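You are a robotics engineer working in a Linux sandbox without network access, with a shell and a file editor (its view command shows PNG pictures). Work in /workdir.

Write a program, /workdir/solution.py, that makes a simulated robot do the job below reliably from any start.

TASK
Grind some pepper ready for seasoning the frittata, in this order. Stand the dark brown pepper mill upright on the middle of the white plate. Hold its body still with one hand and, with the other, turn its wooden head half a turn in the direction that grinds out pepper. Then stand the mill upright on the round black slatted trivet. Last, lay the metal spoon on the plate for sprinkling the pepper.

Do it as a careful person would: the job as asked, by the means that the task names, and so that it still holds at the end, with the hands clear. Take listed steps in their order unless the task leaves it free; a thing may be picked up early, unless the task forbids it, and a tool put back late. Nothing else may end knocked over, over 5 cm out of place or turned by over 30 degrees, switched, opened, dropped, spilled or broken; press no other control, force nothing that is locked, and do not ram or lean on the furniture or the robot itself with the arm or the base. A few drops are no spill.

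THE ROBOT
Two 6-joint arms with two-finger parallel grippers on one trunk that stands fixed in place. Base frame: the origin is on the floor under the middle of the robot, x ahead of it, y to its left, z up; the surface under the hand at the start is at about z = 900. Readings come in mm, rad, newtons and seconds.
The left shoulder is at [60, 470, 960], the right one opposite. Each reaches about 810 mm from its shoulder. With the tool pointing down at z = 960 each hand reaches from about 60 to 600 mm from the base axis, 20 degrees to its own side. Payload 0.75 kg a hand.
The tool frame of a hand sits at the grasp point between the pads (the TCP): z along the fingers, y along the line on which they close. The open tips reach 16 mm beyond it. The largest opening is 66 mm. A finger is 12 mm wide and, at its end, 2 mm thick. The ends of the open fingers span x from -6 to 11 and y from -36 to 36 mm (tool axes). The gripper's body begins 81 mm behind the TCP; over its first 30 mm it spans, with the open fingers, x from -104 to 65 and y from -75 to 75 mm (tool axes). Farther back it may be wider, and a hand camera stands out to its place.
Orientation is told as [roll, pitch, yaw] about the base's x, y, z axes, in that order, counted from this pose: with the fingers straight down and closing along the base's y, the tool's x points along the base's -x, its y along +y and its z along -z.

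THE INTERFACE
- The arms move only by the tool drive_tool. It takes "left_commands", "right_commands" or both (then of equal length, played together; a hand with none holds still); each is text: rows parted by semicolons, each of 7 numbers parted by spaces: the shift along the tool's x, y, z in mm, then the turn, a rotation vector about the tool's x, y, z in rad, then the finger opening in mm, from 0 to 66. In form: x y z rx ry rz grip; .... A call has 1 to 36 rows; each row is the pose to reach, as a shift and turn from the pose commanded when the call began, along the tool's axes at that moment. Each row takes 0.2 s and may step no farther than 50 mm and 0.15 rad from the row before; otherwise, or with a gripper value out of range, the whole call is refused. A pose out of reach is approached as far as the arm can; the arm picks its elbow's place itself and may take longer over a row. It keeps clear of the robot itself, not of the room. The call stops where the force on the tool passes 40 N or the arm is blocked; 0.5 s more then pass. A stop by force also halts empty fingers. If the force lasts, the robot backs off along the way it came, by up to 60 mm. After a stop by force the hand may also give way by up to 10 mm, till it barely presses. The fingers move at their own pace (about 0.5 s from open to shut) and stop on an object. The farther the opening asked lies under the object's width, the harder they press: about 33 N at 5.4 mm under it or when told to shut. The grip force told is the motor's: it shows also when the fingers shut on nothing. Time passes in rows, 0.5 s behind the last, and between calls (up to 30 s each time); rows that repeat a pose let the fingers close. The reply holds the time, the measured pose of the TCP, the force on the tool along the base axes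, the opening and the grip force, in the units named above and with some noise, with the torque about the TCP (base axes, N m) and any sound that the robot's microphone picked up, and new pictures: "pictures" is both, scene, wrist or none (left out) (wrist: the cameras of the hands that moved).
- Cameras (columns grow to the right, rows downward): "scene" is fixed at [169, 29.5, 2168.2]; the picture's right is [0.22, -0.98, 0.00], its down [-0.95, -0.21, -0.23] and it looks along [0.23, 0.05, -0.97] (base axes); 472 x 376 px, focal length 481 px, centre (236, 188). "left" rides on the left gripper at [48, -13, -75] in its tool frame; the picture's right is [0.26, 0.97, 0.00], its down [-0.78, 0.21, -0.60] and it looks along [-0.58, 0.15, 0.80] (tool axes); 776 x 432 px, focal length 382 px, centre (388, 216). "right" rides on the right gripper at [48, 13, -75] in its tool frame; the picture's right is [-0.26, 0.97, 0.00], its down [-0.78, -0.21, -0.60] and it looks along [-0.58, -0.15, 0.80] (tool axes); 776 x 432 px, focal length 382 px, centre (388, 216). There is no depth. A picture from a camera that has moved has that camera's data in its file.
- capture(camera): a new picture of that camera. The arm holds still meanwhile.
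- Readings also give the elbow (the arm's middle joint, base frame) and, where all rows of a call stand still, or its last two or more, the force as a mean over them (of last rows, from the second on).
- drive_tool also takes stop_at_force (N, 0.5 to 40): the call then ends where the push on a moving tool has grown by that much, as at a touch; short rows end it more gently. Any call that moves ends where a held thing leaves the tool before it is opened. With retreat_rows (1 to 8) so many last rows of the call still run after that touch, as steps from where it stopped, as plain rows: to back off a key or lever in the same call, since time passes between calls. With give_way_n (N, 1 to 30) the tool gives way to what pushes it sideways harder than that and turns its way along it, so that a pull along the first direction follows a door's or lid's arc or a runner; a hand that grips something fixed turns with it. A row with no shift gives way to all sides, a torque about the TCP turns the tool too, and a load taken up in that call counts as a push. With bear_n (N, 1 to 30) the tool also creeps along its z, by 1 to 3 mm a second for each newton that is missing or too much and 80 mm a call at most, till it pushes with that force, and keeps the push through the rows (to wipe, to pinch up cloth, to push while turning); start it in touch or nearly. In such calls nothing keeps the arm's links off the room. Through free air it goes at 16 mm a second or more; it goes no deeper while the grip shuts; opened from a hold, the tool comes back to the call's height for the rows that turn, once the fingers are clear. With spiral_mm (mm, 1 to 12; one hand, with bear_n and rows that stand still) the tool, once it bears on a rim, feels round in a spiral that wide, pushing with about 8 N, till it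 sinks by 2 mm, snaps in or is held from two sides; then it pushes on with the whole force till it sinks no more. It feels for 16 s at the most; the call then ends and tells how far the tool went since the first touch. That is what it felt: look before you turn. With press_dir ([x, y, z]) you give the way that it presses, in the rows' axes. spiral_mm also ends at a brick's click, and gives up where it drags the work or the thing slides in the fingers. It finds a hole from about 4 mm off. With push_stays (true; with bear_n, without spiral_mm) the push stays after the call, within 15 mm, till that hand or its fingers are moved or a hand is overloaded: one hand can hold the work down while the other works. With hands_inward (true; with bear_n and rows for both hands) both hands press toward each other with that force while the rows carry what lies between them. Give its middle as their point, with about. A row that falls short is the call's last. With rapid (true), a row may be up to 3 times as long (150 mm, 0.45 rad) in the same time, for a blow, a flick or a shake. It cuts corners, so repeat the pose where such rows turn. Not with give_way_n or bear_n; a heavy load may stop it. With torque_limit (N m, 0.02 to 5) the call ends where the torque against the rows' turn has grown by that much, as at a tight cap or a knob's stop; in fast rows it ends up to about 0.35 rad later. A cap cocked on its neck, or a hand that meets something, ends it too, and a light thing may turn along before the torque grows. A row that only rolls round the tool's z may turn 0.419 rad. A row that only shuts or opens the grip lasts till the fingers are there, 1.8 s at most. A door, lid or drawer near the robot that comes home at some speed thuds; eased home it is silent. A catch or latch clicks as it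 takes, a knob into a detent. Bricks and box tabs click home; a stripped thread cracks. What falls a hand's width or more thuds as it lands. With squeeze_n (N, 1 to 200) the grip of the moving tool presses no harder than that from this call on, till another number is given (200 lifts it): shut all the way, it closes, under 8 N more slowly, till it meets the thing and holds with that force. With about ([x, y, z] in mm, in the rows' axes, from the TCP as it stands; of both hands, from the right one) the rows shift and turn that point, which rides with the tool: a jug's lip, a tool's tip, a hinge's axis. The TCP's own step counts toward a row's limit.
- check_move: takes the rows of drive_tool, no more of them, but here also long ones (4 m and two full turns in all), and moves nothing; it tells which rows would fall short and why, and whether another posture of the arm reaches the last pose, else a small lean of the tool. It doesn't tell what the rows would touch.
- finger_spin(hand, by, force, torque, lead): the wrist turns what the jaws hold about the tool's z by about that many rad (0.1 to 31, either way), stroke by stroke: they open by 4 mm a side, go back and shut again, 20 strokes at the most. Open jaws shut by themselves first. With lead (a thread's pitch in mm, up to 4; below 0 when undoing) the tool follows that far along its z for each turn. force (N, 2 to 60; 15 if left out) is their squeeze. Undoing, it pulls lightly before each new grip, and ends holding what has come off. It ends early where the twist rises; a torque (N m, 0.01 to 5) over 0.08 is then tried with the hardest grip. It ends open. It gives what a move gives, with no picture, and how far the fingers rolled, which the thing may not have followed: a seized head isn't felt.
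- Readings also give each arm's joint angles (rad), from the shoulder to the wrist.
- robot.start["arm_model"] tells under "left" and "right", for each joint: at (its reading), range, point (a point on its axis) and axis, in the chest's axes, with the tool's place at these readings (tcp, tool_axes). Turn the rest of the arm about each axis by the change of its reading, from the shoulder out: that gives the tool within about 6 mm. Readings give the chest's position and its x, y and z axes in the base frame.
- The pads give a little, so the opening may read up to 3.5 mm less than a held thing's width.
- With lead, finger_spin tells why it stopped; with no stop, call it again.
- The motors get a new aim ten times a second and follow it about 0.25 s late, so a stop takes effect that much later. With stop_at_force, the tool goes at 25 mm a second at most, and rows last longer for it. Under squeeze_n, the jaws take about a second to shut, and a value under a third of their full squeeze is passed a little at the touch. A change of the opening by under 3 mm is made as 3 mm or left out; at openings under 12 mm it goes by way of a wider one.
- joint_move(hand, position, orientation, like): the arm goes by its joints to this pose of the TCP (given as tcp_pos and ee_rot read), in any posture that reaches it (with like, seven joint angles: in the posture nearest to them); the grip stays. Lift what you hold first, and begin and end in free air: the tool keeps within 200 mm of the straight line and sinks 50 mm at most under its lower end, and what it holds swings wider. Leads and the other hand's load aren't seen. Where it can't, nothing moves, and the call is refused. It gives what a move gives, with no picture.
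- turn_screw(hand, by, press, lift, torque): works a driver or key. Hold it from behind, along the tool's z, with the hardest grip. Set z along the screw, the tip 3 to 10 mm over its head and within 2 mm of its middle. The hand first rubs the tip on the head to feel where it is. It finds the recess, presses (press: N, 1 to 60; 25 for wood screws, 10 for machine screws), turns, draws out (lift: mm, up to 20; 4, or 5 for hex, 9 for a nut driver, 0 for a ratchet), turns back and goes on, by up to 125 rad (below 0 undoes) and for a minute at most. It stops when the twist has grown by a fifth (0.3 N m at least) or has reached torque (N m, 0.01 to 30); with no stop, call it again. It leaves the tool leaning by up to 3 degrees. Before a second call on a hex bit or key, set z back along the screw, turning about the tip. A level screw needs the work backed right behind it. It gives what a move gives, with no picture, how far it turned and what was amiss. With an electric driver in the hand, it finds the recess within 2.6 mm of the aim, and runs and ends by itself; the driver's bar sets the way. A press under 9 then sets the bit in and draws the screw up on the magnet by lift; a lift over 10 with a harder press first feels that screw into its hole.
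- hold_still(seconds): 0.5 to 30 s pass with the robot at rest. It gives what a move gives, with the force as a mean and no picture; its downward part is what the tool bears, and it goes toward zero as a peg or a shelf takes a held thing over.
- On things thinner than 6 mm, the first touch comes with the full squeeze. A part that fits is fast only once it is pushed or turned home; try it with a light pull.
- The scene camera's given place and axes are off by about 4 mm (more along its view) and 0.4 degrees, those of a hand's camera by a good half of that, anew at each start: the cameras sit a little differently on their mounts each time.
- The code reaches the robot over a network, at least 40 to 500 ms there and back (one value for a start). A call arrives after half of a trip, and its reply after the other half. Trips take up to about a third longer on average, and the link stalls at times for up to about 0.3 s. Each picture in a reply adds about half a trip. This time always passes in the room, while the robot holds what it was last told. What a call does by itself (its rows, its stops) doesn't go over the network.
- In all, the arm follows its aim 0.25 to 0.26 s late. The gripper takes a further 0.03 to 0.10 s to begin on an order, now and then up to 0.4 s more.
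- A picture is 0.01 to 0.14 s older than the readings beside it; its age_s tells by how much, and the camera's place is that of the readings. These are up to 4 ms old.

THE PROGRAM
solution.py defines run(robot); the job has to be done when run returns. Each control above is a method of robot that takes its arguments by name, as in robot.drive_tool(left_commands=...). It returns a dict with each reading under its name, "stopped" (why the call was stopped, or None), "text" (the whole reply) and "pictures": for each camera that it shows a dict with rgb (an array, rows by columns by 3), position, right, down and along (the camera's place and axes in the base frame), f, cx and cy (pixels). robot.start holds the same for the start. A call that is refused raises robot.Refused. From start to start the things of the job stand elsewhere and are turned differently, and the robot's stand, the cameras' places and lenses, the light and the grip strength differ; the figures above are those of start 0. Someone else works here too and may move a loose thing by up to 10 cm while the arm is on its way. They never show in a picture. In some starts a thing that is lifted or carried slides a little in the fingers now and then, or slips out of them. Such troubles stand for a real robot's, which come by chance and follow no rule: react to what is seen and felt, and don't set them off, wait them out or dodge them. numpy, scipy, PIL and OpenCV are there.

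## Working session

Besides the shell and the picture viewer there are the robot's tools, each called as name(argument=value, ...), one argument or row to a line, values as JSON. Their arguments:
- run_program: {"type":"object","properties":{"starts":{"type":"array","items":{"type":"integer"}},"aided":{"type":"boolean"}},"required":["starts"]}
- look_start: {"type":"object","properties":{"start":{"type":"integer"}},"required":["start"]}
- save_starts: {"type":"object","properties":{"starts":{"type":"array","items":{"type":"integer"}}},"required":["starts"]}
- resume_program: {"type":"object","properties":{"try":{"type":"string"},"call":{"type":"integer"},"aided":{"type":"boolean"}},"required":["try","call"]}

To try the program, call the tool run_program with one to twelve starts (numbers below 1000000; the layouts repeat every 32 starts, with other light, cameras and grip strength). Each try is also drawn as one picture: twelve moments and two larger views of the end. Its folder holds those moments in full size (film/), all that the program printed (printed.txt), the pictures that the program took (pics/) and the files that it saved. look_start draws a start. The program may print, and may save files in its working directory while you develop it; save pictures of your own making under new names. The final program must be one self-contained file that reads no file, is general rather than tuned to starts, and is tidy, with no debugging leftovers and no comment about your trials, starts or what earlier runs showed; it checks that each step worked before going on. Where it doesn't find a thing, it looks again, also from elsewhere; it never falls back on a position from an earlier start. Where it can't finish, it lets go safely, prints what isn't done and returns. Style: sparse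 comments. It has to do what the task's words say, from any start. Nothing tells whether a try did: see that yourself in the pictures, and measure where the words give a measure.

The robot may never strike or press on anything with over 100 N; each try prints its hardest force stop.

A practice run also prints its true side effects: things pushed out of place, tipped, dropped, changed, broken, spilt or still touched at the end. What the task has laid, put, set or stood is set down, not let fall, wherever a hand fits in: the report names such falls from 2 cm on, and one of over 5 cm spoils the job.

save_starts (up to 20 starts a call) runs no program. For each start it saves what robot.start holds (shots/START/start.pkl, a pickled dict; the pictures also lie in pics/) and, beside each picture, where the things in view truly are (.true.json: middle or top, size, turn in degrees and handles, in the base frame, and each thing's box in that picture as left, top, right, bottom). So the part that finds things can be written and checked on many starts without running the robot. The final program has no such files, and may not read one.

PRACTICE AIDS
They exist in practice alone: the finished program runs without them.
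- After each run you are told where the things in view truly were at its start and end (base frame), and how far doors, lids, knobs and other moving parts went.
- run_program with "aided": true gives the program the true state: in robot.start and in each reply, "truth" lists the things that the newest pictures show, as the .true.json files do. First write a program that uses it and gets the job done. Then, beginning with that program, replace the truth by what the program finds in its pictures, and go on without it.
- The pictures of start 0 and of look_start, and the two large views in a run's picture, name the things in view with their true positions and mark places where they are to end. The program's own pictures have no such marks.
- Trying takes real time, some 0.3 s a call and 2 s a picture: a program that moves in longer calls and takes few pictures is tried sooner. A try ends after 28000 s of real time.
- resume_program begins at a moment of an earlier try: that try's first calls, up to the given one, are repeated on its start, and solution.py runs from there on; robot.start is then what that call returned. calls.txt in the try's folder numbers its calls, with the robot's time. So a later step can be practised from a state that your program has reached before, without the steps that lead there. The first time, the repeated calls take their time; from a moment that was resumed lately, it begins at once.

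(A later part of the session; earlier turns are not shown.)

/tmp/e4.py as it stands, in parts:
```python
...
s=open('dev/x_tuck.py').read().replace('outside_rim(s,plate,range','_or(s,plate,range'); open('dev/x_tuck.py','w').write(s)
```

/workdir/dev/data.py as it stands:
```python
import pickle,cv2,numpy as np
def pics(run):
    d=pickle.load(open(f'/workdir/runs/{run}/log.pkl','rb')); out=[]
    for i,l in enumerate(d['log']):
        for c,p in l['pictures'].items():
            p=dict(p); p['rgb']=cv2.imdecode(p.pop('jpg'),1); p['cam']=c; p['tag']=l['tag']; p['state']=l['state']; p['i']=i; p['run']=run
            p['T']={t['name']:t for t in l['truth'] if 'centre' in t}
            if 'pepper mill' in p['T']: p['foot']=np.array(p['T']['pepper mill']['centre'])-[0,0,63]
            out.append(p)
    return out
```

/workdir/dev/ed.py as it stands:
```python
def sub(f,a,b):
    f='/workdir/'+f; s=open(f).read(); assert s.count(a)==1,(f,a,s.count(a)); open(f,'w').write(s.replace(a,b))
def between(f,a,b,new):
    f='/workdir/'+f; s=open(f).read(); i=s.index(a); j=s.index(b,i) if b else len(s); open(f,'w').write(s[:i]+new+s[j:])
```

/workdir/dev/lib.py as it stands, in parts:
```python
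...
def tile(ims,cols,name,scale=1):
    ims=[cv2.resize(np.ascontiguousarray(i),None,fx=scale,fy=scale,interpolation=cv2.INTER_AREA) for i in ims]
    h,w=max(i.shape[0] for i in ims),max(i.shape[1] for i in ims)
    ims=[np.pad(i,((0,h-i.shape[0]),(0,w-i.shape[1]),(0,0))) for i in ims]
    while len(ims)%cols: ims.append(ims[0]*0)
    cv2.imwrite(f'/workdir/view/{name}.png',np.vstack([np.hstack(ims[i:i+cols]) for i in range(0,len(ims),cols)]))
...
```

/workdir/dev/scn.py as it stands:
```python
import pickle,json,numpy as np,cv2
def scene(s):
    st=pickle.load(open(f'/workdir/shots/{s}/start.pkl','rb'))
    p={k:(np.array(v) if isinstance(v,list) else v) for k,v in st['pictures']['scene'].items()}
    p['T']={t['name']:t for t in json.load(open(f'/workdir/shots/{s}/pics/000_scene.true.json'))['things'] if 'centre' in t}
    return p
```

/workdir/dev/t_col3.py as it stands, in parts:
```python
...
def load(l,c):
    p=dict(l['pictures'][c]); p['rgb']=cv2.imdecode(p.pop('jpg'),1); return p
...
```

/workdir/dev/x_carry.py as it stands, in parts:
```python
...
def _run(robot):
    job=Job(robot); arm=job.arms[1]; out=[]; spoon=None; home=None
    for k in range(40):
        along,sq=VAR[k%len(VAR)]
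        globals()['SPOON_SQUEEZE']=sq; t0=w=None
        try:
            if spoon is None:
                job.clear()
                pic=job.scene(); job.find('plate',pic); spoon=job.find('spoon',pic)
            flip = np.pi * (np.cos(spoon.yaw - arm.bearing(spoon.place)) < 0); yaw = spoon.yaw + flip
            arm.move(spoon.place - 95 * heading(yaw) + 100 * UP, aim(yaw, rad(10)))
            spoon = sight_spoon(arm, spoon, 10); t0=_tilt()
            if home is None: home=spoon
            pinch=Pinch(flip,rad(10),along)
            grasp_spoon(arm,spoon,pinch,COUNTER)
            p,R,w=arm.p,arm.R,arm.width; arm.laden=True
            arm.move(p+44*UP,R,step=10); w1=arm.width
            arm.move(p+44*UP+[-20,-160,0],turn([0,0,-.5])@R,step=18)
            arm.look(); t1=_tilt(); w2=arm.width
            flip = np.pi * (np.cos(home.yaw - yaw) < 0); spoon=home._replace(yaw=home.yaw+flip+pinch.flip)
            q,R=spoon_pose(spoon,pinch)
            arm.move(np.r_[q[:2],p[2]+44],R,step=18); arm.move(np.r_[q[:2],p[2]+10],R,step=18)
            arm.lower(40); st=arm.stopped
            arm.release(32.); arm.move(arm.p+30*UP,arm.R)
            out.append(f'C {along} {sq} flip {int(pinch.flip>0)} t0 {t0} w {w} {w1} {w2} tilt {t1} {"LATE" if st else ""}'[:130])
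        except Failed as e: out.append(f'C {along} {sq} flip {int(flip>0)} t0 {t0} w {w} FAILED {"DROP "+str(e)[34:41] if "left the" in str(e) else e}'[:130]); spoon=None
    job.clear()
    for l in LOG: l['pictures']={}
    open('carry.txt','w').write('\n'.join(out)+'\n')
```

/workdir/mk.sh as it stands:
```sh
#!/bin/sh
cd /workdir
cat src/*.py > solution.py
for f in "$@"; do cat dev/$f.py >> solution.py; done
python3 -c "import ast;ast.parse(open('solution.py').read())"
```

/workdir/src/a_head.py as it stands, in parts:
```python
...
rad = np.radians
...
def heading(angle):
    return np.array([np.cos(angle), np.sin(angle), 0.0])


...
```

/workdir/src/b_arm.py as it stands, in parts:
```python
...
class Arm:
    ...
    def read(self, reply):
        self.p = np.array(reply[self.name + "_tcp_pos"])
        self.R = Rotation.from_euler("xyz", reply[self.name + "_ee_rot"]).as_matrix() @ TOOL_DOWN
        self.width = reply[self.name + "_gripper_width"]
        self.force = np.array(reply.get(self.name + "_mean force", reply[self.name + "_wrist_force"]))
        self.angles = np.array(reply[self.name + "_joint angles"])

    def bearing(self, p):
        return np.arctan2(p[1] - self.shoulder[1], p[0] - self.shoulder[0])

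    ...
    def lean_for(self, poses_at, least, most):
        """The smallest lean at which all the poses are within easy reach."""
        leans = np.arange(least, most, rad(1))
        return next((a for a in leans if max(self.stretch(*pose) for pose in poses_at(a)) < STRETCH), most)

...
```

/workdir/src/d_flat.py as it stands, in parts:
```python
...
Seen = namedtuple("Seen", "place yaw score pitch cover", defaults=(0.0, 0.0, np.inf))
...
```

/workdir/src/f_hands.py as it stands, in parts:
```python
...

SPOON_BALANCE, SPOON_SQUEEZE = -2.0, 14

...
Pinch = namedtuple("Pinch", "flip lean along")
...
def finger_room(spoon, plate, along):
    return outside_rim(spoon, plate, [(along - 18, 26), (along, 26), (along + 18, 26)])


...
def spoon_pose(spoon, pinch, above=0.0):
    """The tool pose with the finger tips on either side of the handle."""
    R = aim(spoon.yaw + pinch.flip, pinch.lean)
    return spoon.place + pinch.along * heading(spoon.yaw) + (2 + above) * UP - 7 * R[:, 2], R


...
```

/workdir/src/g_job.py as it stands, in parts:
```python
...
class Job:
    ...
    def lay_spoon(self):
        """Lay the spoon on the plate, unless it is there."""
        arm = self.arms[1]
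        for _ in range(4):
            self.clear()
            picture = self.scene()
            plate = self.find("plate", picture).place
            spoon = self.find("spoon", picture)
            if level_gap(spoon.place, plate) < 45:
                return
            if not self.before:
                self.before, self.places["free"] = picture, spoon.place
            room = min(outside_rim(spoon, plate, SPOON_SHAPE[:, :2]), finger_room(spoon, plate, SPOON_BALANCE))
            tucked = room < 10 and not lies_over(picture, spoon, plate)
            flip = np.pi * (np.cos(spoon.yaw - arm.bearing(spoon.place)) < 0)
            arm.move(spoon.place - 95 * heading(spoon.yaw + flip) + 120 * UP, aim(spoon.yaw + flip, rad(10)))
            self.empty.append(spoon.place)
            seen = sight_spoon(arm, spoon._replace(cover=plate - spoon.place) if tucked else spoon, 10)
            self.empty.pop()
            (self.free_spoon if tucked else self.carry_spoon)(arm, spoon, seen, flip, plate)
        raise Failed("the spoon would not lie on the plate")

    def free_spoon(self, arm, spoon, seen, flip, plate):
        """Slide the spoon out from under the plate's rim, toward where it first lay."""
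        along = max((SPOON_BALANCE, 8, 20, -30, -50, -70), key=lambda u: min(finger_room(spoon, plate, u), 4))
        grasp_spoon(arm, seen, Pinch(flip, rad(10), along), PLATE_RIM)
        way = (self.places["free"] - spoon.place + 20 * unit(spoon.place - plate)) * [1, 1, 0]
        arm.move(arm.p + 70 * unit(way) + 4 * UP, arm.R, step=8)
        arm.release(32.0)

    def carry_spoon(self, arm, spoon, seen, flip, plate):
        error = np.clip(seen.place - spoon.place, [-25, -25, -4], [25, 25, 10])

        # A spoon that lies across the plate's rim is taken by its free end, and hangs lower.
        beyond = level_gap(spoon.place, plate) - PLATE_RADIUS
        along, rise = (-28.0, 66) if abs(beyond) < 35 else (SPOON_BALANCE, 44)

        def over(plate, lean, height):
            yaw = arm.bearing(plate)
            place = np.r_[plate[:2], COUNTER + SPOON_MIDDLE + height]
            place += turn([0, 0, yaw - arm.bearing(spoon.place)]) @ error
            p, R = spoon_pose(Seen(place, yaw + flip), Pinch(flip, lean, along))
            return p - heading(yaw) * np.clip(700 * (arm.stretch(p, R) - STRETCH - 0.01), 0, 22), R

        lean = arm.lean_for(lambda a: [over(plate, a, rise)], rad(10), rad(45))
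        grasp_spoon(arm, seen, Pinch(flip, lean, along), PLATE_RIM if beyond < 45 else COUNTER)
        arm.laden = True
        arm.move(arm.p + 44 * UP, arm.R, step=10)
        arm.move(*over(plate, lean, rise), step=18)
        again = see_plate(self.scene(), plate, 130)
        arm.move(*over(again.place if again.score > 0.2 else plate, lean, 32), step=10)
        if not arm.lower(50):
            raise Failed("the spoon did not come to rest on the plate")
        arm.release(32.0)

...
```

run_program(
  starts=[1001,1005,1009,1003],
  aided=true,
)

```text
start 1001: the program ran to its end; ended at 1673 s after 995 calls; force stops 0; side effects: none; picture: runs/042_start1001/film.png
truly, at the start (base frame, mm): pepper mill middle [592.0, 168.0, 1001.0], turned -90.0 degrees; dinner plate middle [385.0, 150.0, 912.0], turned -90.0 degrees; pepper mill head middle [592.0, 168.0, 1090.0], turned to 0.0 degrees (shut 0.0, open 360.0); trivet top [303.0, 401.0, 918.0], turned 5.0 degrees; spoon middle [417.0, -182.0, 909.0], turned 149.0 degrees; trivet middle [303.0, 401.0, 909.0], turned 5.0 degrees; salt mill nut middle [630.0, -410.0, 1084.0], turned to 0.0 degrees (shut 0.0, open 180.0); salt mill head middle [630.0, -410.0, 1052.0], turned to 0.0 degrees (shut 0.0, open 360.0); back left burner knob middle [598.0, 408.0, 917.0], turned to 0.0 degrees (shut 0.0, open 180.0); salt mill middle [630.0, -410.0, 963.0], turned -90.0 degrees; oven temperature dial middle [219.0, 630.0, 796.0], turned to 0.0 degrees (shut 0.0, open 260.0); pepper mill nut middle [592.0, 168.0, 1122.0], turned to 0.0 degrees (shut 0.0, open 180.0); front left burner knob middle [658.0, 408.0, 917.0], turned to 0.0 degrees (shut 0.0, open 180.0)
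truly, at the end (base frame, mm): pepper mill middle [592.0, 168.0, 1001.0], turned -90.0 degrees; dinner plate middle [385.0, 150.0, 912.0], turned -90.0 degrees; pepper mill head middle [592.0, 168.0, 1090.0], turned to 0.0 degrees (shut 0.0, open 360.0); trivet top [303.0, 401.0, 918.0], turned 5.0 degrees; spoon middle [411.0, -185.0, 909.0], turned 150.0 degrees; trivet middle [303.0, 401.0, 909.0], turned 5.0 degrees; salt mill nut middle [630.0, -410.0, 1084.0], turned to 0.0 degrees (shut 0.0, open 180.0); salt mill head middle [630.0, -410.0, 1052.0], turned to 0.0 degrees (shut 0.0, open 360.0); back left burner knob middle [598.0, 408.0, 917.0], turned to 0.0 degrees (shut 0.0, open 180.0); oven temperature dial middle [219.0, 630.0, 796.0], turned to 0.0 degrees (shut 0.0, open 260.0); salt mill middle [630.0, -410.0, 963.0], turned -90.0 degrees; pepper mill nut middle [592.0, 168.0, 1122.0], turned to 0.0 degrees (shut 0.0, open 180.0); front left burner knob middle [658.0, 408.0, 917.0], turned to 0.0 degrees (shut 0.0, open 180.0)
truly, parts that move: pepper mill head turns from 0 (shut) to 360 (open) degrees: 0 at the start, 0 to 0 on the way, 0 at the end; salt mill nut turns from 0 (shut) to 180 (open) degrees: 0 at the start, 0 to 0 on the way, 0 at the end; salt mill head turns from 0 (shut) to 360 (open) degrees: 0 at the start, 0 to 0 on the way, 0 at the end; back left burner knob turns from 0 (shut) to 180 (open) degrees: 0 at the start, 0 to 0 on the way, 0 at the end; oven temperature dial turns from 0 (shut) to 260 (open) degrees: 0 at the start, 0 to 0 on the way, 0 at the end; pepper mill nut turns from 0 (shut) to 180 (open) degrees: 0 at the start, 0 to 0 on the way, 0 at the end; front left burner knob turns from 0 (shut) to 180 (open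) degrees: 0 at the start, 0 to 0 on the way, 0 at the end; top drawer unit drawer slides from 0 (shut) to 475 (open) mm: 0 at the start, 0 to 0 on the way, 0 at the end

start 1005: the program ran to its end; ended at 1515 s after 1085 calls; force stops 0; side effects: none; picture: runs/042_start1005/film.png
truly, at the start (base frame, mm): pepper mill middle [592.0, 68.0, 1001.0], turned -90.0 degrees; dinner plate middle [385.0, 50.0, 912.0], turned -90.0 degrees; pepper mill head middle [592.0, 68.0, 1090.0], turned to 0.0 degrees (shut 0.0, open 360.0); trivet top [390.0, 360.0, 918.0], turned 158.0 degrees; spoon middle [424.0, -243.0, 909.0], turned -176.0 degrees; trivet middle [390.0, 360.0, 909.0], turned 158.0 degrees; salt mill head middle [630.0, -510.0, 1052.0], turned to 0.0 degrees (shut 0.0, open 360.0); oven temperature dial middle [219.0, 530.0, 796.0], turned to 0.0 degrees (shut 0.0, open 260.0); salt mill middle [630.0, -510.0, 963.0], turned -90.0 degrees; back left burner knob middle [598.0, 308.0, 917.0], turned to 0.0 degrees (shut 0.0, open 180.0)
truly, at the end (base frame, mm): pepper mill middle [592.0, 68.0, 1001.0], turned -90.0 degrees; dinner plate middle [385.0, 50.0, 912.0], turned -90.0 degrees; pepper mill head middle [592.0, 68.0, 1090.0], turned to 0.0 degrees (shut 0.0, open 360.0); trivet top [390.0, 360.0, 918.0], turned 158.0 degrees; spoon middle [428.0, -245.0, 909.0], turned -176.0 degrees; trivet middle [390.0, 360.0, 909.0], turned 158.0 degrees; salt mill nut middle [630.0, -510.0, 1084.0], turned to 0.0 degrees (shut 0.0, open 180.0); salt mill head middle [630.0, -510.0, 1052.0], turned to 0.0 degrees (shut 0.0, open 360.0); oven temperature dial middle [219.0, 530.0, 796.0], turned to 0.0 degrees (shut 0.0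, open 260.0); salt mill middle [630.0, -510.0, 963.0], turned -90.0 degrees; back left burner knob middle [598.0, 308.0, 917.0], turned to 0.0 degrees (shut 0.0, open 180.0)
truly, parts that move: pepper mill head turns from 0 (shut) to 360 (open) degrees: 0 at the start, 0 to 0 on the way, 0 at the end; salt mill head turns from 0 (shut) to 360 (open) degrees: 0 at the start, 0 to 0 on the way, 0 at the end; oven temperature dial turns from 0 (shut) to 260 (open) degrees: 0 at the start, 0 to 0 on the way, 0 at the end; back left burner knob turns from 0 (shut) to 180 (open) degrees: 0 at the start, 0 to 0 on the way, 0 at the end; pepper mill nut turns from 0 (shut) to 180 (open) degrees: 0 at the start, 0 to 0 on the way, 0 at the end; top drawer unit drawer slides from 0 (shut) to 475 (open) mm: 0 at the start, 0 to 0 on the way, 0 at the end; salt mill nut turns from 0 (shut) to 180 (open) degrees: 0 at the start, 0 to 0 on the way, 0 at the end

start 1009: the program ran to its end; ended at 1803 s after 1206 calls; force stops 0; side effects: none; picture: runs/042_start1009/film.png
truly, at the start (base frame, mm): pepper mill middle [592.0, 168.0, 1001.0], turned -90.0 degrees; dinner plate middle [385.0, 150.0, 912.0], turned -90.0 degrees; pepper mill head middle [592.0, 168.0, 1090.0], turned to 0.0 degrees (shut 0.0, open 360.0); trivet top [447.0, 395.0, 918.0], turned -92.0 degrees; spoon middle [338.0, -160.0, 909.0], turned 44.0 degrees; trivet middle [447.0, 395.0, 909.0], turned -92.0 degrees; salt mill nut middle [630.0, -410.0, 1084.0], turned to 0.0 degrees (shut 0.0, open 180.0); salt mill head middle [630.0, -410.0, 1052.0], turned to 0.0 degrees (shut 0.0, open 360.0); back left burner knob middle [598.0, 408.0, 917.0], turned to 0.0 degrees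 (shut 0.0, open 180.0); salt mill middle [630.0, -410.0, 963.0], turned -90.0 degrees; oven temperature dial middle [219.0, 630.0, 796.0], turned to 0.0 degrees (shut 0.0, open 260.0); pepper mill nut middle [592.0, 168.0, 1122.0], turned to 0.0 degrees (shut 0.0, open 180.0); front left burner knob middle [658.0, 408.0, 917.0], turned to 0.0 degrees (shut 0.0, open 180.0)
truly, at the end (base frame, mm): pepper mill middle [592.0, 168.0, 1001.0], turned -90.0 degrees; dinner plate middle [385.0, 150.0, 912.0], turned -90.0 degrees; pepper mill head middle [592.0, 168.0, 1090.0], turned to 0.0 degrees (shut 0.0, open 360.0); trivet top [447.0, 395.0, 918.0], turned -92.0 degrees; spoon middle [334.0, -157.0, 909.0], turned 42.0 degrees; trivet middle [447.0, 395.0, 909.0], turned -92.0 degrees; salt mill nut middle [630.0, -410.0, 1084.0], turned to 0.0 degrees (shut 0.0, open 180.0); salt mill head middle [630.0, -410.0, 1052.0], turned to 0.0 degrees (shut 0.0, open 360.0); back left burner knob middle [598.0, 408.0, 917.0], turned to 0.0 degrees (shut 0.0, open 180.0); oven temperature dial middle [219.0, 630.0, 796.0], turned to 0.0 degrees (shut 0.0, open 260.0); salt mill middle [630.0, -410.0, 963.0], turned -90.0 degrees; pepper mill nut middle [592.0, 168.0, 1122.0], turned to 0.0 degrees (shut 0.0, open 180.0); front left burner knob middle [658.0, 408.0, 917.0], turned to 0.0 degrees (shut 0.0, open 180.0)
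truly, parts that move: pepper mill head turns from 0 (shut) to 360 (open) degrees: 0 at the start, 0 to 0 on the way, 0 at the end; salt mill nut turns from 0 (shut) to 180 (open) degrees: 0 at the start, 0 to 0 on the way, 0 at the end; salt mill head turns from 0 (shut) to 360 (open) degrees: 0 at the start, 0 to 0 on the way, 0 at the end; back left burner knob turns from 0 (shut) to 180 (open) degrees: 0 at the start, 0 to 0 on the way, 0 at the end; oven temperature dial turns from 0 (shut) to 260 (open) degrees: 0 at the start, 0 to 0 on the way, 0 at the end; pepper mill nut turns from 0 (shut) to 180 (open) degrees: 0 at the start, 0 to 0 on the way, 0 at the end; front left burner knob turns from 0 (shut) to 180 (open) degrees: 0 at the start, 0 to 0 on the way, 0 at the end; top drawer unit drawer slides from 0 (shut) to 475 (open) mm: 0 at the start, 0 to 0 on the way, 0 at the end

start 1003: the program ran to its end; ended at 1443 s after 1018 calls; force stops 0; side effects: none; picture: runs/042_start1003/film.png
truly, at the start (base frame, mm): pepper mill middle [592.0, 68.0, 1001.0], turned -90.0 degrees; dinner plate middle [334.0, 48.0, 912.0], turned -4.0 degrees; pepper mill head middle [592.0, 68.0, 1090.0], turned to 0.0 degrees (shut 0.0, open 360.0); trivet top [447.0, 356.0, 918.0], turned 160.0 degrees; spoon middle [317.0, -258.0, 909.0], turned 20.0 degrees; trivet middle [447.0, 356.0, 909.0], turned 160.0 degrees; salt mill head middle [630.0, -510.0, 1052.0], turned to 0.0 degrees (shut 0.0, open 360.0); oven temperature dial middle [219.0, 530.0, 796.0], turned to 0.0 degrees (shut 0.0, open 260.0); salt mill middle [630.0, -510.0, 963.0], turned -90.0 degrees; back left burner knob middle [598.0, 308.0, 917.0], turned to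 0.0 degrees (shut 0.0, open 180.0)
truly, at the end (base frame, mm): pepper mill middle [592.0, 68.0, 1001.0], turned -90.0 degrees; dinner plate middle [334.0, 48.0, 912.0], turned -4.0 degrees; pepper mill head middle [592.0, 68.0, 1090.0], turned to 0.0 degrees (shut 0.0, open 360.0); trivet top [447.0, 356.0, 918.0], turned 160.0 degrees; spoon middle [313.0, -251.0, 909.0], turned 21.0 degrees; trivet middle [447.0, 356.0, 909.0], turned 160.0 degrees; salt mill nut middle [630.0, -510.0, 1084.0], turned to 0.0 degrees (shut 0.0, open 180.0); salt mill head middle [630.0, -510.0, 1052.0], turned to 0.0 degrees (shut 0.0, open 360.0); oven temperature dial middle [219.0, 530.0, 796.0], turned to 0.0 degrees (shut 0.0, open 260.0); salt mill middle [630.0, -510.0, 963.0], turned -90.0 degrees; back left burner knob middle [598.0, 308.0, 917.0], turned to 0.0 degrees (shut 0.0, open 180.0)
truly, parts that move: pepper mill head turns from 0 (shut) to 360 (open) degrees: 0 at the start, 0 to 0 on the way, 0 at the end; salt mill head turns from 0 (shut) to 360 (open) degrees: 0 at the start, 0 to 0 on the way, 0 at the end; oven temperature dial turns from 0 (shut) to 260 (open) degrees: 0 at the start, 0 to 0 on the way, 0 at the end; back left burner knob turns from 0 (shut) to 180 (open) degrees: 0 at the start, 0 to 0 on the way, 0 at the end; top drawer unit drawer slides from 0 (shut) to 475 (open) mm: 0 at the start, 0 to 0 on the way, 0 at the end; salt mill nut turns from 0 (shut) to 180 (open) degrees: 0 at the start, 0 to 0 on the way, 0 at the end
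```

```bash
cd /workdir; cat > dev/t_carry.py <<'EOF'
import sys,glob,collections,numpy as np
D=collections.defaultdict(list)
for f in sorted(glob.glob(f'/workdir/runs/{sys.argv[1]}_*/carry.txt')):
    for l in open(f):
        a=l.split(); key=(a[1],a[2]); t0=a[6]
        if 'FAILED' in l: r='DROP' if 'DROP' in l else 'roll0' if 'close on' in l else 'other'
        elif float(a[10])<.55*float(a[8]): r='rolled'
        else: r='late' if 'LATE' in l else 'ok'
        D[key].append((f.split('start')[1][:4],t0,r,a))
for k,v in D.items():
    print(k,'flat',dict(collections.Counter(r for _,t,r,_ in v if t!='None' and int(t)<=6)),'tilted',dict(collections.Counter(r for _,t,r,_ in v if t!='None' and int(t)>6)),
      'w',np.percentile([float(a[8]) for *_,r,a in v if r=='ok'],[10,50,90]).round(1),'tilt',np.percentile([int(a[12]) for *_,r,a in v if r=='ok'],[50,90,100]).round(),'drops',[(s,a[8]) for s,t,r,a in v if r=='DROP'])
EOF
python3 dev/t_carry.py 042
```

```text
('-2.0', '14') flat {'ok': 13, 'rolled': 2, 'other': 1, 'roll0': 2} tilted {'ok': 12, 'roll0': 7, 'rolled': 2} w [4.9 5.6 6.7] tilt [13. 17. 25.] drops []
('3.0', '14') flat {'ok': 11, 'roll0': 2} tilted {'roll0': 8, 'rolled': 2, 'ok': 13} w [3.6 4.8 5.5] tilt [16. 18. 25.] drops []
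('9.0', '14') flat {'ok': 11} tilted {'ok': 24, 'DROP': 1} w [3.4 4.  5. ] tilt [12. 19. 36.] drops [('1005', '6.2')]
('15.0', '14') flat {'ok': 8} tilted {'ok': 26, 'rolled': 1} w [3.1 3.5 3.8] tilt [14. 19. 24.] drops []
```

```bash
cd /workdir && grep -n DROP runs/042*/carry.txt; sed -i 's/^VAR=.*/VAR=[(-2.,14),(9.,14),(15.,14)]/; s/range(40)/range(45)/; s/pinch=Pinch(flip,rad(10),along)/pinch=Pinch(flip,rad(28),along)/' dev/x_carry.py && python3 - <<'EOF'
exec(open('/workdir/dev/lib.py').read())
class A(Arm):
    def __init__(s): s.shoulder=np.array([60,-470,960.]); s.upper,s.fore,s.hand=306,300,200
a=A()
for pl in ([385,150],[385,50],[385,100],[334,48],[385,-150]):
    pl=np.r_[pl,954.]
    print(pl,np.degrees(a.lean_for(lambda l:[spoon_pose(Seen(pl-22*heading(a.bearing(pl))*0,a.bearing(pl)),Pinch(0,l,0))],rad(10),rad(45))))
EOF
./mk.sh hook x_carry
```

```text
runs/042_start1005/carry.txt:31:C 9.0 14 flip 1 t0 14 w 6.2 FAILED DROP row 5 (
[385. 150. 954.] 45.0
[385.  50. 954.] 22.999999999999996
[385. 100. 954.] 34.0
[334.  48. 954.] 15.999999999999996
[ 385. -150.  954.] 10.0
```

run_program(
  starts=[1001,1005,1004],
  aided=true,
)

```text
start 1001: the program ran to its end; ended at 838 s after 607 calls; force stops 0; side effects: none; picture: runs/043_start1001/film.png
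truly, at the start (base frame, mm): pepper mill middle [592.0, 168.0, 1001.0], turned -90.0 degrees; dinner plate middle [385.0, 150.0, 912.0], turned -90.0 degrees; pepper mill head middle [592.0, 168.0, 1090.0], turned to 0.0 degrees (shut 0.0, open 360.0); trivet top [303.0, 401.0, 918.0], turned 5.0 degrees; spoon middle [417.0, -182.0, 909.0], turned 149.0 degrees; trivet middle [303.0, 401.0, 909.0], turned 5.0 degrees; salt mill nut middle [630.0, -410.0, 1084.0], turned to 0.0 degrees (shut 0.0, open 180.0); salt mill head middle [630.0, -410.0, 1052.0], turned to 0.0 degrees (shut 0.0, open 360.0); back left burner knob middle [598.0, 408.0, 917.0], turned to 0.0 degrees (shut 0.0, open 180.0); salt mill middle [630.0, -410.0, 963.0], turned -90.0 degrees; oven temperature dial middle [219.0, 630.0, 796.0], turned to 0.0 degrees (shut 0.0, open 260.0); pepper mill nut middle [592.0, 168.0, 1122.0], turned to 0.0 degrees (shut 0.0, open 180.0); front left burner knob middle [658.0, 408.0, 917.0], turned to 0.0 degrees (shut 0.0, open 180.0)
truly, at the end (base frame, mm): pepper mill middle [592.0, 168.0, 1001.0], turned -90.0 degrees; dinner plate middle [385.0, 150.0, 912.0], turned -90.0 degrees; pepper mill head middle [592.0, 168.0, 1090.0], turned to 0.0 degrees (shut 0.0, open 360.0); trivet top [303.0, 401.0, 918.0], turned 5.0 degrees; spoon middle [414.0, -205.0, 909.0], turned 158.0 degrees; trivet middle [303.0, 401.0, 909.0], turned 5.0 degrees; back left burner knob middle [598.0, 408.0, 917.0], turned to 0.0 degrees (shut 0.0, open 180.0); oven temperature dial middle [219.0, 630.0, 796.0], turned to 0.0 degrees (shut 0.0, open 260.0); pepper mill nut middle [592.0, 168.0, 1122.0], turned to 0.0 degrees (shut 0.0, open 180.0); front left burner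 knob middle [658.0, 408.0, 917.0], turned to 0.0 degrees (shut 0.0, open 180.0)
truly, parts that move: pepper mill head turns from 0 (shut) to 360 (open) degrees: 0 at the start, 0 to 0 on the way, 0 at the end; salt mill nut turns from 0 (shut) to 180 (open) degrees: 0 at the start, 0 to 0 on the way, 0 at the end; salt mill head turns from 0 (shut) to 360 (open) degrees: 0 at the start, 0 to 0 on the way, 0 at the end; back left burner knob turns from 0 (shut) to 180 (open) degrees: 0 at the start, 0 to 0 on the way, 0 at the end; oven temperature dial turns from 0 (shut) to 260 (open) degrees: 0 at the start, 0 to 0 on the way, 0 at the end; pepper mill nut turns from 0 (shut) to 180 (open) degrees: 0 at the start, 0 to 0 on the way, 0 at the end; front left burner knob turns from 0 (shut) to 180 (open) degrees: 0 at the start, 0 to 0 on the way, 0 at the end; top drawer unit drawer slides from 0 (shut) to 475 (open) mm: 0 at the start, 0 to 0 on the way, 0 at the end
robot)
         ~~~~^^^^^^^
  File "solution.py", line 1214, in _run
    job.clear()
    ~~~~~~~~~^^
  File "solution.py", line 1103, in clear
    arm.withdraw()
    ~~~~~~~~~~~~^^
  File "solution.py", line 256, in withdraw
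    self.move(p, aim(q[0], min(lean, self.steepest(p))) @ rest, step=12)
    ~~~~~~~~~^^^^^^^^^^^^^^^^^^^^^^^^^^^^^^^^^^^^^^^^^^^^^^^^^^^^^^^^^^^
  File "solution.py", line 1159, in g
    r=f(*a,**k); t=fmt(r,*a,**k)
  File "solution.py", line 220, in move
    raise Failed(f"the {self.name} arm cannot reach that far")
<run_path>.Failed: the right arm cannot reach that far

start 1005: the program ran to its end; ended at 1864 s after 1355 calls; force stops 0; side effects: none; picture: runs/043_start1005/film.png
truly, at the start (base frame, mm): pepper mill middle [592.0, 68.0, 1001.0], turned -90.0 degrees; dinner plate middle [385.0, 50.0, 912.0], turned -90.0 degrees; pepper mill head middle [592.0, 68.0, 1090.0], turned to 0.0 degrees (shut 0.0, open 360.0); trivet top [390.0, 360.0, 918.0], turned 158.0 degrees; spoon middle [424.0, -243.0, 909.0], turned -176.0 degrees; trivet middle [390.0, 360.0, 909.0], turned 158.0 degrees; salt mill head middle [630.0, -510.0, 1052.0], turned to 0.0 degrees (shut 0.0, open 360.0); oven temperature dial middle [219.0, 530.0, 796.0], turned to 0.0 degrees (shut 0.0, open 260.0); salt mill middle [630.0, -510.0, 963.0], turned -90.0 degrees; back left burner knob middle [598.0, 308.0, 917.0], turned to 0.0 degrees (shut 0.0, open 180.0)
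truly, at the end (base frame, mm): pepper mill middle [592.0, 68.0, 1001.0], turned -90.0 degrees; dinner plate middle [385.0, 50.0, 912.0], turned -90.0 degrees; pepper mill head middle [592.0, 68.0, 1090.0], turned to -0.0 degrees (shut 0.0, open 360.0); trivet top [390.0, 360.0, 918.0], turned 158.0 degrees; spoon middle [431.0, -246.0, 909.0], turned -175.0 degrees; trivet middle [390.0, 360.0, 909.0], turned 158.0 degrees; salt mill nut middle [630.0, -510.0, 1084.0], turned to 0.0 degrees (shut 0.0, open 180.0); salt mill head middle [630.0, -510.0, 1052.0], turned to 0.0 degrees (shut 0.0, open 360.0); oven temperature dial middle [219.0, 530.0, 796.0], turned to 0.0 degrees (shut 0.0, open 260.0); back left burner knob middle [598.0, 308.0, 917.0], turned to 0.0 degrees (shut 0.0, open 180.0); salt mill middle [630.0, -510.0, 963.0], turned -90.0 degrees
truly, parts that move: pepper mill head turns from 0 (shut) to 360 (open) degrees: 0 at the start, 0 to 0 on the way, -0 at the end; salt mill head turns from 0 (shut) to 360 (open) degrees: 0 at the start, 0 to 0 on the way, 0 at the end; oven temperature dial turns from 0 (shut) to 260 (open) degrees: 0 at the start, 0 to 0 on the way, 0 at the end; back left burner knob turns from 0 (shut) to 180 (open) degrees: 0 at the start, 0 to 0 on the way, 0 at the end; top drawer unit drawer slides from 0 (shut) to 475 (open) mm: 0 at the start, 0 to 0 on the way, 0 at the end; pepper mill nut turns from 0 (shut) to 180 (open) degrees: -0 at the start, -0 to -0 on the way, -0 at the end; salt mill nut turns from 0 (shut) to 180 (open) degrees: 0 at the start, 0 to 0 on the way, 0 at the end

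start 1004: the program ran to its end; ended at 519 s after 503 calls; force stops 0; side effects: none; picture: runs/043_start1004/film.png
truly, at the start (base frame, mm): pepper mill middle [592.0, 68.0, 1001.0], turned -90.0 degrees; dinner plate middle [385.0, 50.0, 912.0], turned -90.0 degrees; pepper mill head middle [592.0, 68.0, 1090.0], turned to 0.0 degrees (shut 0.0, open 360.0); trivet top [450.0, 316.0, 918.0], turned -7.0 degrees; spoon middle [414.0, -207.0, 909.0], turned -49.0 degrees; trivet middle [450.0, 316.0, 909.0], turned -7.0 degrees; salt mill head middle [630.0, -510.0, 1052.0], turned to 0.0 degrees (shut 0.0, open 360.0); oven temperature dial middle [219.0, 530.0, 796.0], turned to 0.0 degrees (shut 0.0, open 260.0); salt mill middle [630.0, -510.0, 963.0], turned -90.0 degrees; back left burner knob middle [598.0, 308.0, 917.0], turned to 0.0 degrees (shut 0.0, open 180.0)
truly, at the end (base frame, mm): pepper mill middle [592.0, 68.0, 1001.0], turned -90.0 degrees; dinner plate middle [385.0, 50.0, 912.0], turned -90.0 degrees; pepper mill head middle [592.0, 68.0, 1090.0], turned to 0.0 degrees (shut 0.0, open 360.0); trivet top [450.0, 316.0, 918.0], turned -7.0 degrees; spoon middle [417.0, -209.0, 909.0], turned -70.0 degrees; trivet middle [450.0, 316.0, 909.0], turned -7.0 degrees; oven temperature dial middle [219.0, 530.0, 796.0], turned to 0.0 degrees (shut 0.0, open 260.0); back left burner knob middle [598.0, 308.0, 917.0], turned to 0.0 degrees (shut 0.0, open 180.0)
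truly, parts that move: pepper mill head turns from 0 (shut) to 360 (open) degrees: 0 at the start, 0 to 0 on the way, 0 at the end; salt mill head turns from 0 (shut) to 360 (open) degrees: 0 at the start, 0 to 0 on the way, 0 at the end; oven temperature dial turns from 0 (shut) to 260 (open) degrees: 0 at the start, 0 to 0 on the way, 0 at the end; back left burner knob turns from 0 (shut) to 180 (open) degrees: 0 at the start, 0 to 0 on the way, 0 at the end; pepper mill nut turns from 0 (shut) to 180 (open) degrees: 0 at the start, 0 to 0 on the way, 0 at the end; top drawer unit drawer slides from 0 (shut) to 475 (open) mm: 0 at the start, 0 to 0 on the way, 0 at the end
robot)
         ~~~~^^^^^^^
  File "solution.py", line 1214, in _run
    job.clear()
    ~~~~~~~~~^^
  File "solution.py", line 1103, in clear
    arm.withdraw()
    ~~~~~~~~~~~~^^
  File "solution.py", line 256, in withdraw
    self.move(p, aim(q[0], min(lean, self.steepest(p))) @ rest, step=12)
    ~~~~~~~~~^^^^^^^^^^^^^^^^^^^^^^^^^^^^^^^^^^^^^^^^^^^^^^^^^^^^^^^^^^^
  File "solution.py", line 1159, in g
    r=f(*a,**k); t=fmt(r,*a,**k)
  File "solution.py", line 220, in move
    raise Failed(f"the {self.name} arm cannot reach that far")
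<run_path>.Failed: the right arm cannot reach that far
```

```bash
cd /workdir; python3 dev/t_carry.py 043; grep -n DROP runs/043*/carry.txt
```

```text
('-2.0', '14') flat {'ok': 5} tilted {'ok': 9, 'rolled': 1} w [6.5 6.8 7.7] tilt [13. 15. 16.] drops []
('9.0', '14') flat {'ok': 4} tilted {'ok': 10} w [5.6 5.6 6.2] tilt [14. 15. 17.] drops []
('15.0', '14') flat {'ok': 7} tilted {'ok': 7, 'rolled': 1} w [4.4 5.3 5.6] tilt [12. 29. 45.] drops []
```

```bash
cd /workdir && for s in 1001 1004; do echo == $s; grep -E "FAILED|DROP" runs/043_start$s/trace.txt | cut -c1-120 | head -12;  grep -c "grip right" runs/043_start$s/trace.txt; grep -B9 -m1 "cannot reach" runs/043_start$s/trace.txt | cut -c1-330; done; python3 - <<'EOF'
import pickle,numpy as np
for s in (1001,1004):
    D=pickle.load(open(f'/workdir/runs/043_start{s}/log.pkl','rb')); L=D['log']
    for l in L[-22::3]: print(l['call'],l['state']['right_tcp_pos'],l['state']['right_joint angles'])
print(D['start']['arm_model']['right']['range'])
EOF
```

```text
== 1001
[75] FAILED the fingers did not close on the spoon's handle
[99] FAILED the right arm stopped: stopped in row 7 (right hand): the held thing left the tool; the commanded pose is no
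[277] FAILED the spoon is not where it was
[314] FAILED the right arm cannot reach that far
[324] FAILED the right arm cannot reach that far
[340] FAILED the right arm cannot reach that far
[348] FAILED the right arm cannot reach that far
[356] FAILED the right arm cannot reach that far
[364] FAILED the right arm cannot reach that far
[372] FAILED the right arm cannot reach that far
[380] FAILED the right arm cannot reach that far
[397] FAILED the right arm cannot reach that far
11
[296]    TRUE spoon [370.0, -337.0, 956.0] tilt 31 yaw 91.0
[297] move right [ 399.5 -186.5  967.4] err [-0.3  0.2 -1.4] [-0.3 -0.2 -0.1] lean 28 st 0.85 w 3.6 F [-16.  -9.  -5.]
[298] move right [ 399.5 -186.5  933.4] err [ 1.5 -0.7 -0.7] [-0.2 -0.3  0. ] lean 28 st 0.83 w 3.6 F [1. 1. 5.]
[304] lower right True [ 401.7 -189.2  924.2] F [-7. -4.  4.] z [967.7, 967.7, 966.0, 932.7, 928.9, 924.7, 923.8, 923.8, 924.2, 924.2]
[306] move right [ 402.5 -188.5  954.6] err [ 0.3 -0.4  1.7] [ 0.1 -0.3  0.4] lean 28 st 0.84 w 32.0 F [-1. -1. -8.]
[307] NOTE right hand out of reach, approached as far as the arm can row 12 (row 12: joint 6 at its end (1 is at the shoulder); short by 1.0 mm and 0.07 rad)
[309] NOTE right hand out of reach, approached as far as the arm can row 1 (row 1: joint 6 at its end (1 is at the shoulder); short by 8.0 mm and 0.087 rad)
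[311] NOTE right hand out of reach, approached as far as the arm can row 1 (row 1: joint 6 at its end (1 is at the shoulder); short by 9.0 mm and 0.105 rad)
[313] NOTE right hand out of reach, approached as far as the arm can row 1 (row 1: joint 6 at its end (1 is at the shoulder); short by 9.0 mm and 0.087 rad)
[314] FAILED the right arm cannot reach that far
== 1004
[106] FAILED the fingers did not close on the spoon's handle
[147] FAILED the right arm cannot reach that far
[157] FAILED the right arm cannot reach that far
[180] FAILED the right arm cannot reach that far
[190] FAILED the right arm cannot reach that far
[200] FAILED the right arm cannot reach that far
[217] FAILED the right arm cannot reach that far
[231] FAILED the right arm cannot reach that far
[239] FAILED the right arm cannot reach that far
[247] FAILED the right arm cannot reach that far
[255] FAILED the right arm cannot reach that far
[263] FAILED the right arm cannot reach that far
5
[129]    TRUE spoon [395.0, -359.0, 952.0] tilt 14 yaw -95.0
[130] move right [ 424.9 -203.8  962. ] err [-0.6 -0.  -0.8] [-0.4  0.3 -0.2] lean 28 st 0.84 w 5.6 F [-16.  -7.  -3.]
[131] move right [ 424.9 -203.8  928. ] err [ 1.8 -1.7  0. ] [-0.3 -0.3  0.2] lean 28 st 0.82 w 5.6 F [2. 2. 5.]
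[137] lower right True [ 427.8 -206.6  917.7] F [-9. -3.  2.] z [960.9, 960.9, 961.2, 928.0, 924.1, 921.4, 917.9, 917.8, 917.6, 917.7]
[139] move right [ 426.4 -208.   948.1] err [-0.2 -0.1 -0.1] [0. 0. 0.] lean 28 st 0.83 w 31.7 F [ 1.  0. -9.]
[140] NOTE right hand out of reach, approached as far as the arm can row 14 (row 14: joint 6 at its end (1 is at the shoulder); short by 3.0 mm and 0.105 rad)
[142] NOTE right hand out of reach, approached as far as the arm can row 1 (row 1: joint 6 at its end (1 is at the shoulder); short by 12.0 mm and 0.105 rad)
[144] NOTE right hand out of reach, approached as far as the arm can row 1 (row 1: joint 6 at its end (1 is at the shoulder); short by 12.0 mm and 0.105 rad)
[146] NOTE right hand out of reach, approached as far as the arm can row 1 (row 1: joint 6 at its end (1 is at the shoulder); short by 12.0 mm and 0.105 rad)
[147] FAILED the right arm cannot reach that far
drive_tool [267.6, -421.4, 1404.1] [-0.267, -0.154, 0.0, 0.449, 0.677, 2.194, -3.061]
joint_move [266.3, -421.5, 1405.3] [-0.265, -0.152, 0.0, 0.436, 0.674, 2.199, -3.06]
drive_tool [268.2, -423.5, 1404.4] [-0.283, -0.152, 0.0, 0.449, 0.686, 2.194, -3.067]
joint_move [266.6, -423.6, 1405.4] [-0.281, -0.143, 0.0, 0.422, 0.686, 2.206, -3.056]
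drive_tool [264.4, -424.6, 1401.9] [-0.293, -0.169, 0.0, 0.476, 0.688, 2.199, -3.061]
joint_move [262.5, -423.6, 1404.2] [-0.288, -0.168, 0.0, 0.459, 0.686, 2.203, -3.054]
drive_tool [264.8, -424.3, 1402.6] [-0.286, -0.168, 0.0, 0.471, 0.681, 2.197, -3.06]
joint_move [264.4, -424.2, 1403.0] [-0.29, -0.168, 0.0, 0.468, 0.684, 2.199, -3.06]
drive_tool [29.3, -674.5, 1344.7] [-2.318, -0.288, 0.0, 0.927, 0.805, 2.197, -3.061]
joint_move [24.1, -674.4, 1342.4] [-2.34, -0.288, 0.0, 0.937, 0.805, 2.196, -3.061]
drive_tool [19.4, -673.7, 1342.1] [-2.363, -0.288, 0.0, 0.939, 0.805, 2.196, -3.061]
joint_move [14.0, -672.4, 1342.4] [-2.393, -0.288, 0.0, 0.939, 0.806, 2.197, -3.061]
drive_tool [10.1, -672.0, 1341.1] [-2.409, -0.29, 0.0, 0.946, 0.806, 2.196, -3.061]
joint_move [5.2, -670.8, 1341.0] [-2.435, -0.29, 0.0, 0.948, 0.808, 2.196, -3.058]
drive_tool [-1.2, -669.3, 1339.6] [-2.466, -0.29, 0.0, 0.955, 0.81, 2.196, -3.061]
joint_move [-5.6, -668.4, 1338.0] [-2.489, -0.29, 0.0, 0.963, 0.812, 2.196, -3.06]
[[-3.05433, 3.05433], [-1.81514, 1.22173], [0.0, 0.0], [0.03491, 3.10669], [-3.05433, 3.05433], [-1.8326, 2.19911], [-3.05433, 3.05433]]
```

```bash
cd /workdir && for d in 042_start1005 043_start1001; do echo == $d; grep -B7 -m1 "held thing" runs/$d/trace.txt | cut -c1-200; grep "grip right" runs/$d/trace.txt | awk '{printf "%s/%s ", $6, $NF}'; echo; done; for d in 14 21 7; do grep -B6 -m1 "held thing" runs/040_start$d/trace.txt | grep -E "lower|grip" | cut -c1-170; done
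```

```text
== 042_start1005
[837] fit_spoon 0.80 [ 438.4 -250.5  903.3] d [-2.8 -2.7 -3. ] -168
[838] move right [ 428.4 -252.6  930.2] err [ 3.   2.1 14.4] [ 0.5 -1.  -0.5] lean 10 st 0.71 w 33.8 F [15.  9. -0.]
[839] fit_spoon 0.77 [ 438.4 -250.4  902.4] d [ 0.1  0.1 -1. ] -168
[840] move right [ 428.5 -252.5  929.3] err [ 2.6 -0.3  7.5] [ 0.2 -0.3 -0.4] lean 10 st 0.71 w 33.8 F [0. 1. 6.]
[841] fit_spoon 0.75 [ 436.9 -250.4  901.9] d [-1.6  0.  -0.4] -168
[851] lower right True [ 432.4 -254.   919.6] F [-12.  -7.  -4.] z [934.7, 934.0, 932.0, 928.9, 925.4, 922.0, 918.7, 918.1, 918.1, 919.6]
[852] grip right (14,) w 6.2 [ 432.3 -253.7  919.6]
[853] STOPPED drive_tool stopped in row 5 (right hand): the held thing left the tool; the commanded pose is now the measured one
6.2/918.2] 4.3/917.8] 3.7/917.9] 7.1/918.1] 5.9/] 5.0/918.1] 3.7/917.9] 6.5/918.1] 5.9/918.1] 5.0/918.1] 0.3/918.1] 5.0/918.1] 4.7/918.2] 3.4/] 6.8/] 5.6/] 3.7/917.9] 6.5/918.4] 4.0/] 3.7/918.3] 6.2/918.2] 4.3/] 4.0/] 6.2/919.2] 0.9/941.2] 6.2/919.6] 3.4/918.1] 6.8/918.2] 5.3/] 5.6/917.9] 6.2/918.1] 5.9/918.1] 3.4/917.8] 
== 043_start1001
[86] move right [ 409.9 -185.1  932. ] err [-1.5  0.9 -1.2] [0.2 0.2 0.1] lean 28 st 0.77 w 31.2 F [11. 15. -0.]
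[87] fit_spoon 0.80 [ 417.1 -182.2  903.1] d [ 6.3  3.8 -2.8] 137
[88] move right [ 416.2 -181.3  929.2] err [-1.6  1.2  0.2] [-0.   0.1  0.4] lean 28 st 0.79 w 31.2 F [-10. -12.  -1.]
[89] fit_spoon 0.77 [ 416.4 -182.3  904.1] d [-0.8 -0.1  1. ] 137
[95] lower right True [ 415.1 -180.5  918.5] F [-7. -7.  3.] z [930.8, 930.8, 929.4, 929.4, 925.1, 921.6, 918.6, 918.5, 918.5, 918.5]
[96] grip right (14,) w 7.2 [ 414.9 -181.4  917.9]
[97] move right [ 414.9 -181.4  961.9] err [ 0.5 -0.5 -0.4] [ 0.   0.3 -0.1] lean 28 st 0.81 w 7.2 F [-1. -1. -9.]
[98] STOPPED drive_tool stopped in row 7 (right hand): the held thing left the tool; the commanded pose is now the measured one
6.0/917.4] 5.6/917.7] 1.2/917.9] 7.2/917.9] 5.6/918.5] 4.0/] 6.0/917.7] 5.6/917.8] 4.4/918.1] 6.8/917.5] 4.0/923.4] 
[369] lower right True [ 313.9 -413.1  917.3] F [-4. -0.  6.] z [934.1, 934.1, 932.2, 928.8, 924.6, 921.4, 917.4, 917.2, 916.9, 917.3]
[371] grip right (14,) w 6.2 [ 311.4 -413.1  923.6]
[322] lower right True [ 420.5 -255.3  918.6] F [-7. -5.  0.] z [938.1, 935.0, 931.6, 929.4, 926.1, 922.6, 919.0, 918.3, 918.2, 918.6]
[324] grip right (14,) w 7.0 [ 422.7 -252.   923.5]
[74] lower right True [ 415.5 -214.4  917.2] F [2. 2. 8.] z [938.9, 936.1, 933.0, 929.4, 925.9, 922.3, 918.7, 917.2, 917.1, 917.2]
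[76] grip right (14,) w 6.3 [ 417.  -217.4  920.9]
```

```bash
cd /workdir && cat > /tmp/e.py <<'EOF'
exec(open('/workdir/dev/ed.py').read())
sub('src/f_hands.py','SPOON_BALANCE, SPOON_SQUEEZE = -2.0, 14','SPOON_NECK, SPOON_SQUEEZE = 9.0, 14  # the flat part of the handle would roll over between the fingers')
sub('src/g_job.py','finger_room(spoon, plate, SPOON_BALANCE)','finger_room(spoon, plate, SPOON_NECK)')
sub('src/g_job.py','(SPOON_BALANCE, 8, 20, -30, -50, -70)','(SPOON_NECK, -4, 20, -30, -50, -70)')
sub('src/g_job.py','else (SPOON_BALANCE, 44)','else (SPOON_NECK, 44)')
EOF
python3 /tmp/e.py; python3 - <<'EOF'
import pickle
D=pickle.load(open(f'/workdir/runs/043_start1001/log.pkl','rb')); m=D['start']['arm_model']['right']; print(m['axis'][6],m['tool_axes'])
EOF
ls runs/041_start1001/pics/*.png | xargs -n1 basename | cut -c1-5 | tr '\n' ' '
```

```text
[-0.0081, 0.0011, -1.0] [[-1.0, 0.0022, 0.0073], [0.0022, 1.0, 0.0011], [-0.0073, 0.0011, -1.0]]
000_l 000_r 000_s 003_s 006_l 008_l 011_l 013_l 017_l 021_l 023_l 024_s 041_l 042_s 044_l 047_l 049_l 053_l 057_l 059_l 060_s 072_l 078_s 082_l 084_l 087_l 090_l 097_l 099_l 100_s 120_l 121_s 123_l 125_l 128_l 131_l 134_l 137_l 138_s 148_l 149_s 151_l 153_r 156_r 158_r 160_r 163_l 167_l 169_l 171_l 180_l 189_l 206_s 208_l 210_l 212_l 216_l 219_l 221_l 222_s 224_l 225_s 235_l 236_s 241_s 243_r 245_r 247_r 249_r 269_s 271_r 273_r 275_r 277_r 289_s 304_s 305_s 
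```

```bash
cd /workdir && cat > /tmp/t.py <<'EOF'
exec(open('/workdir/dev/lib.py').read())
ims=[]
for n in '011_left 013_left 017_left 021_left 023_left 024_scene 041_left 042_scene 044_left 047_left 053_left 057_left 059_left 060_scene 072_left 078_scene 082_left 090_left 097_left 099_left 100_scene 120_left 121_scene 148_left'.split():
    im=cv2.imread(f'runs/041_start1001/pics/{n}.png')
    im=cv2.resize(im,None,fx=.42,fy=.42,interpolation=cv2.INTER_AREA) if 'scene' not in n else np.ascontiguousarray(im[130:311,60:386])
    cv2.putText(im,n[:3],(5,20),0,.6,(0,255,0),2); ims.append(im)
tile(ims,5,'a')
EOF
python3 /tmp/t.py
```

```text
(no output)
```

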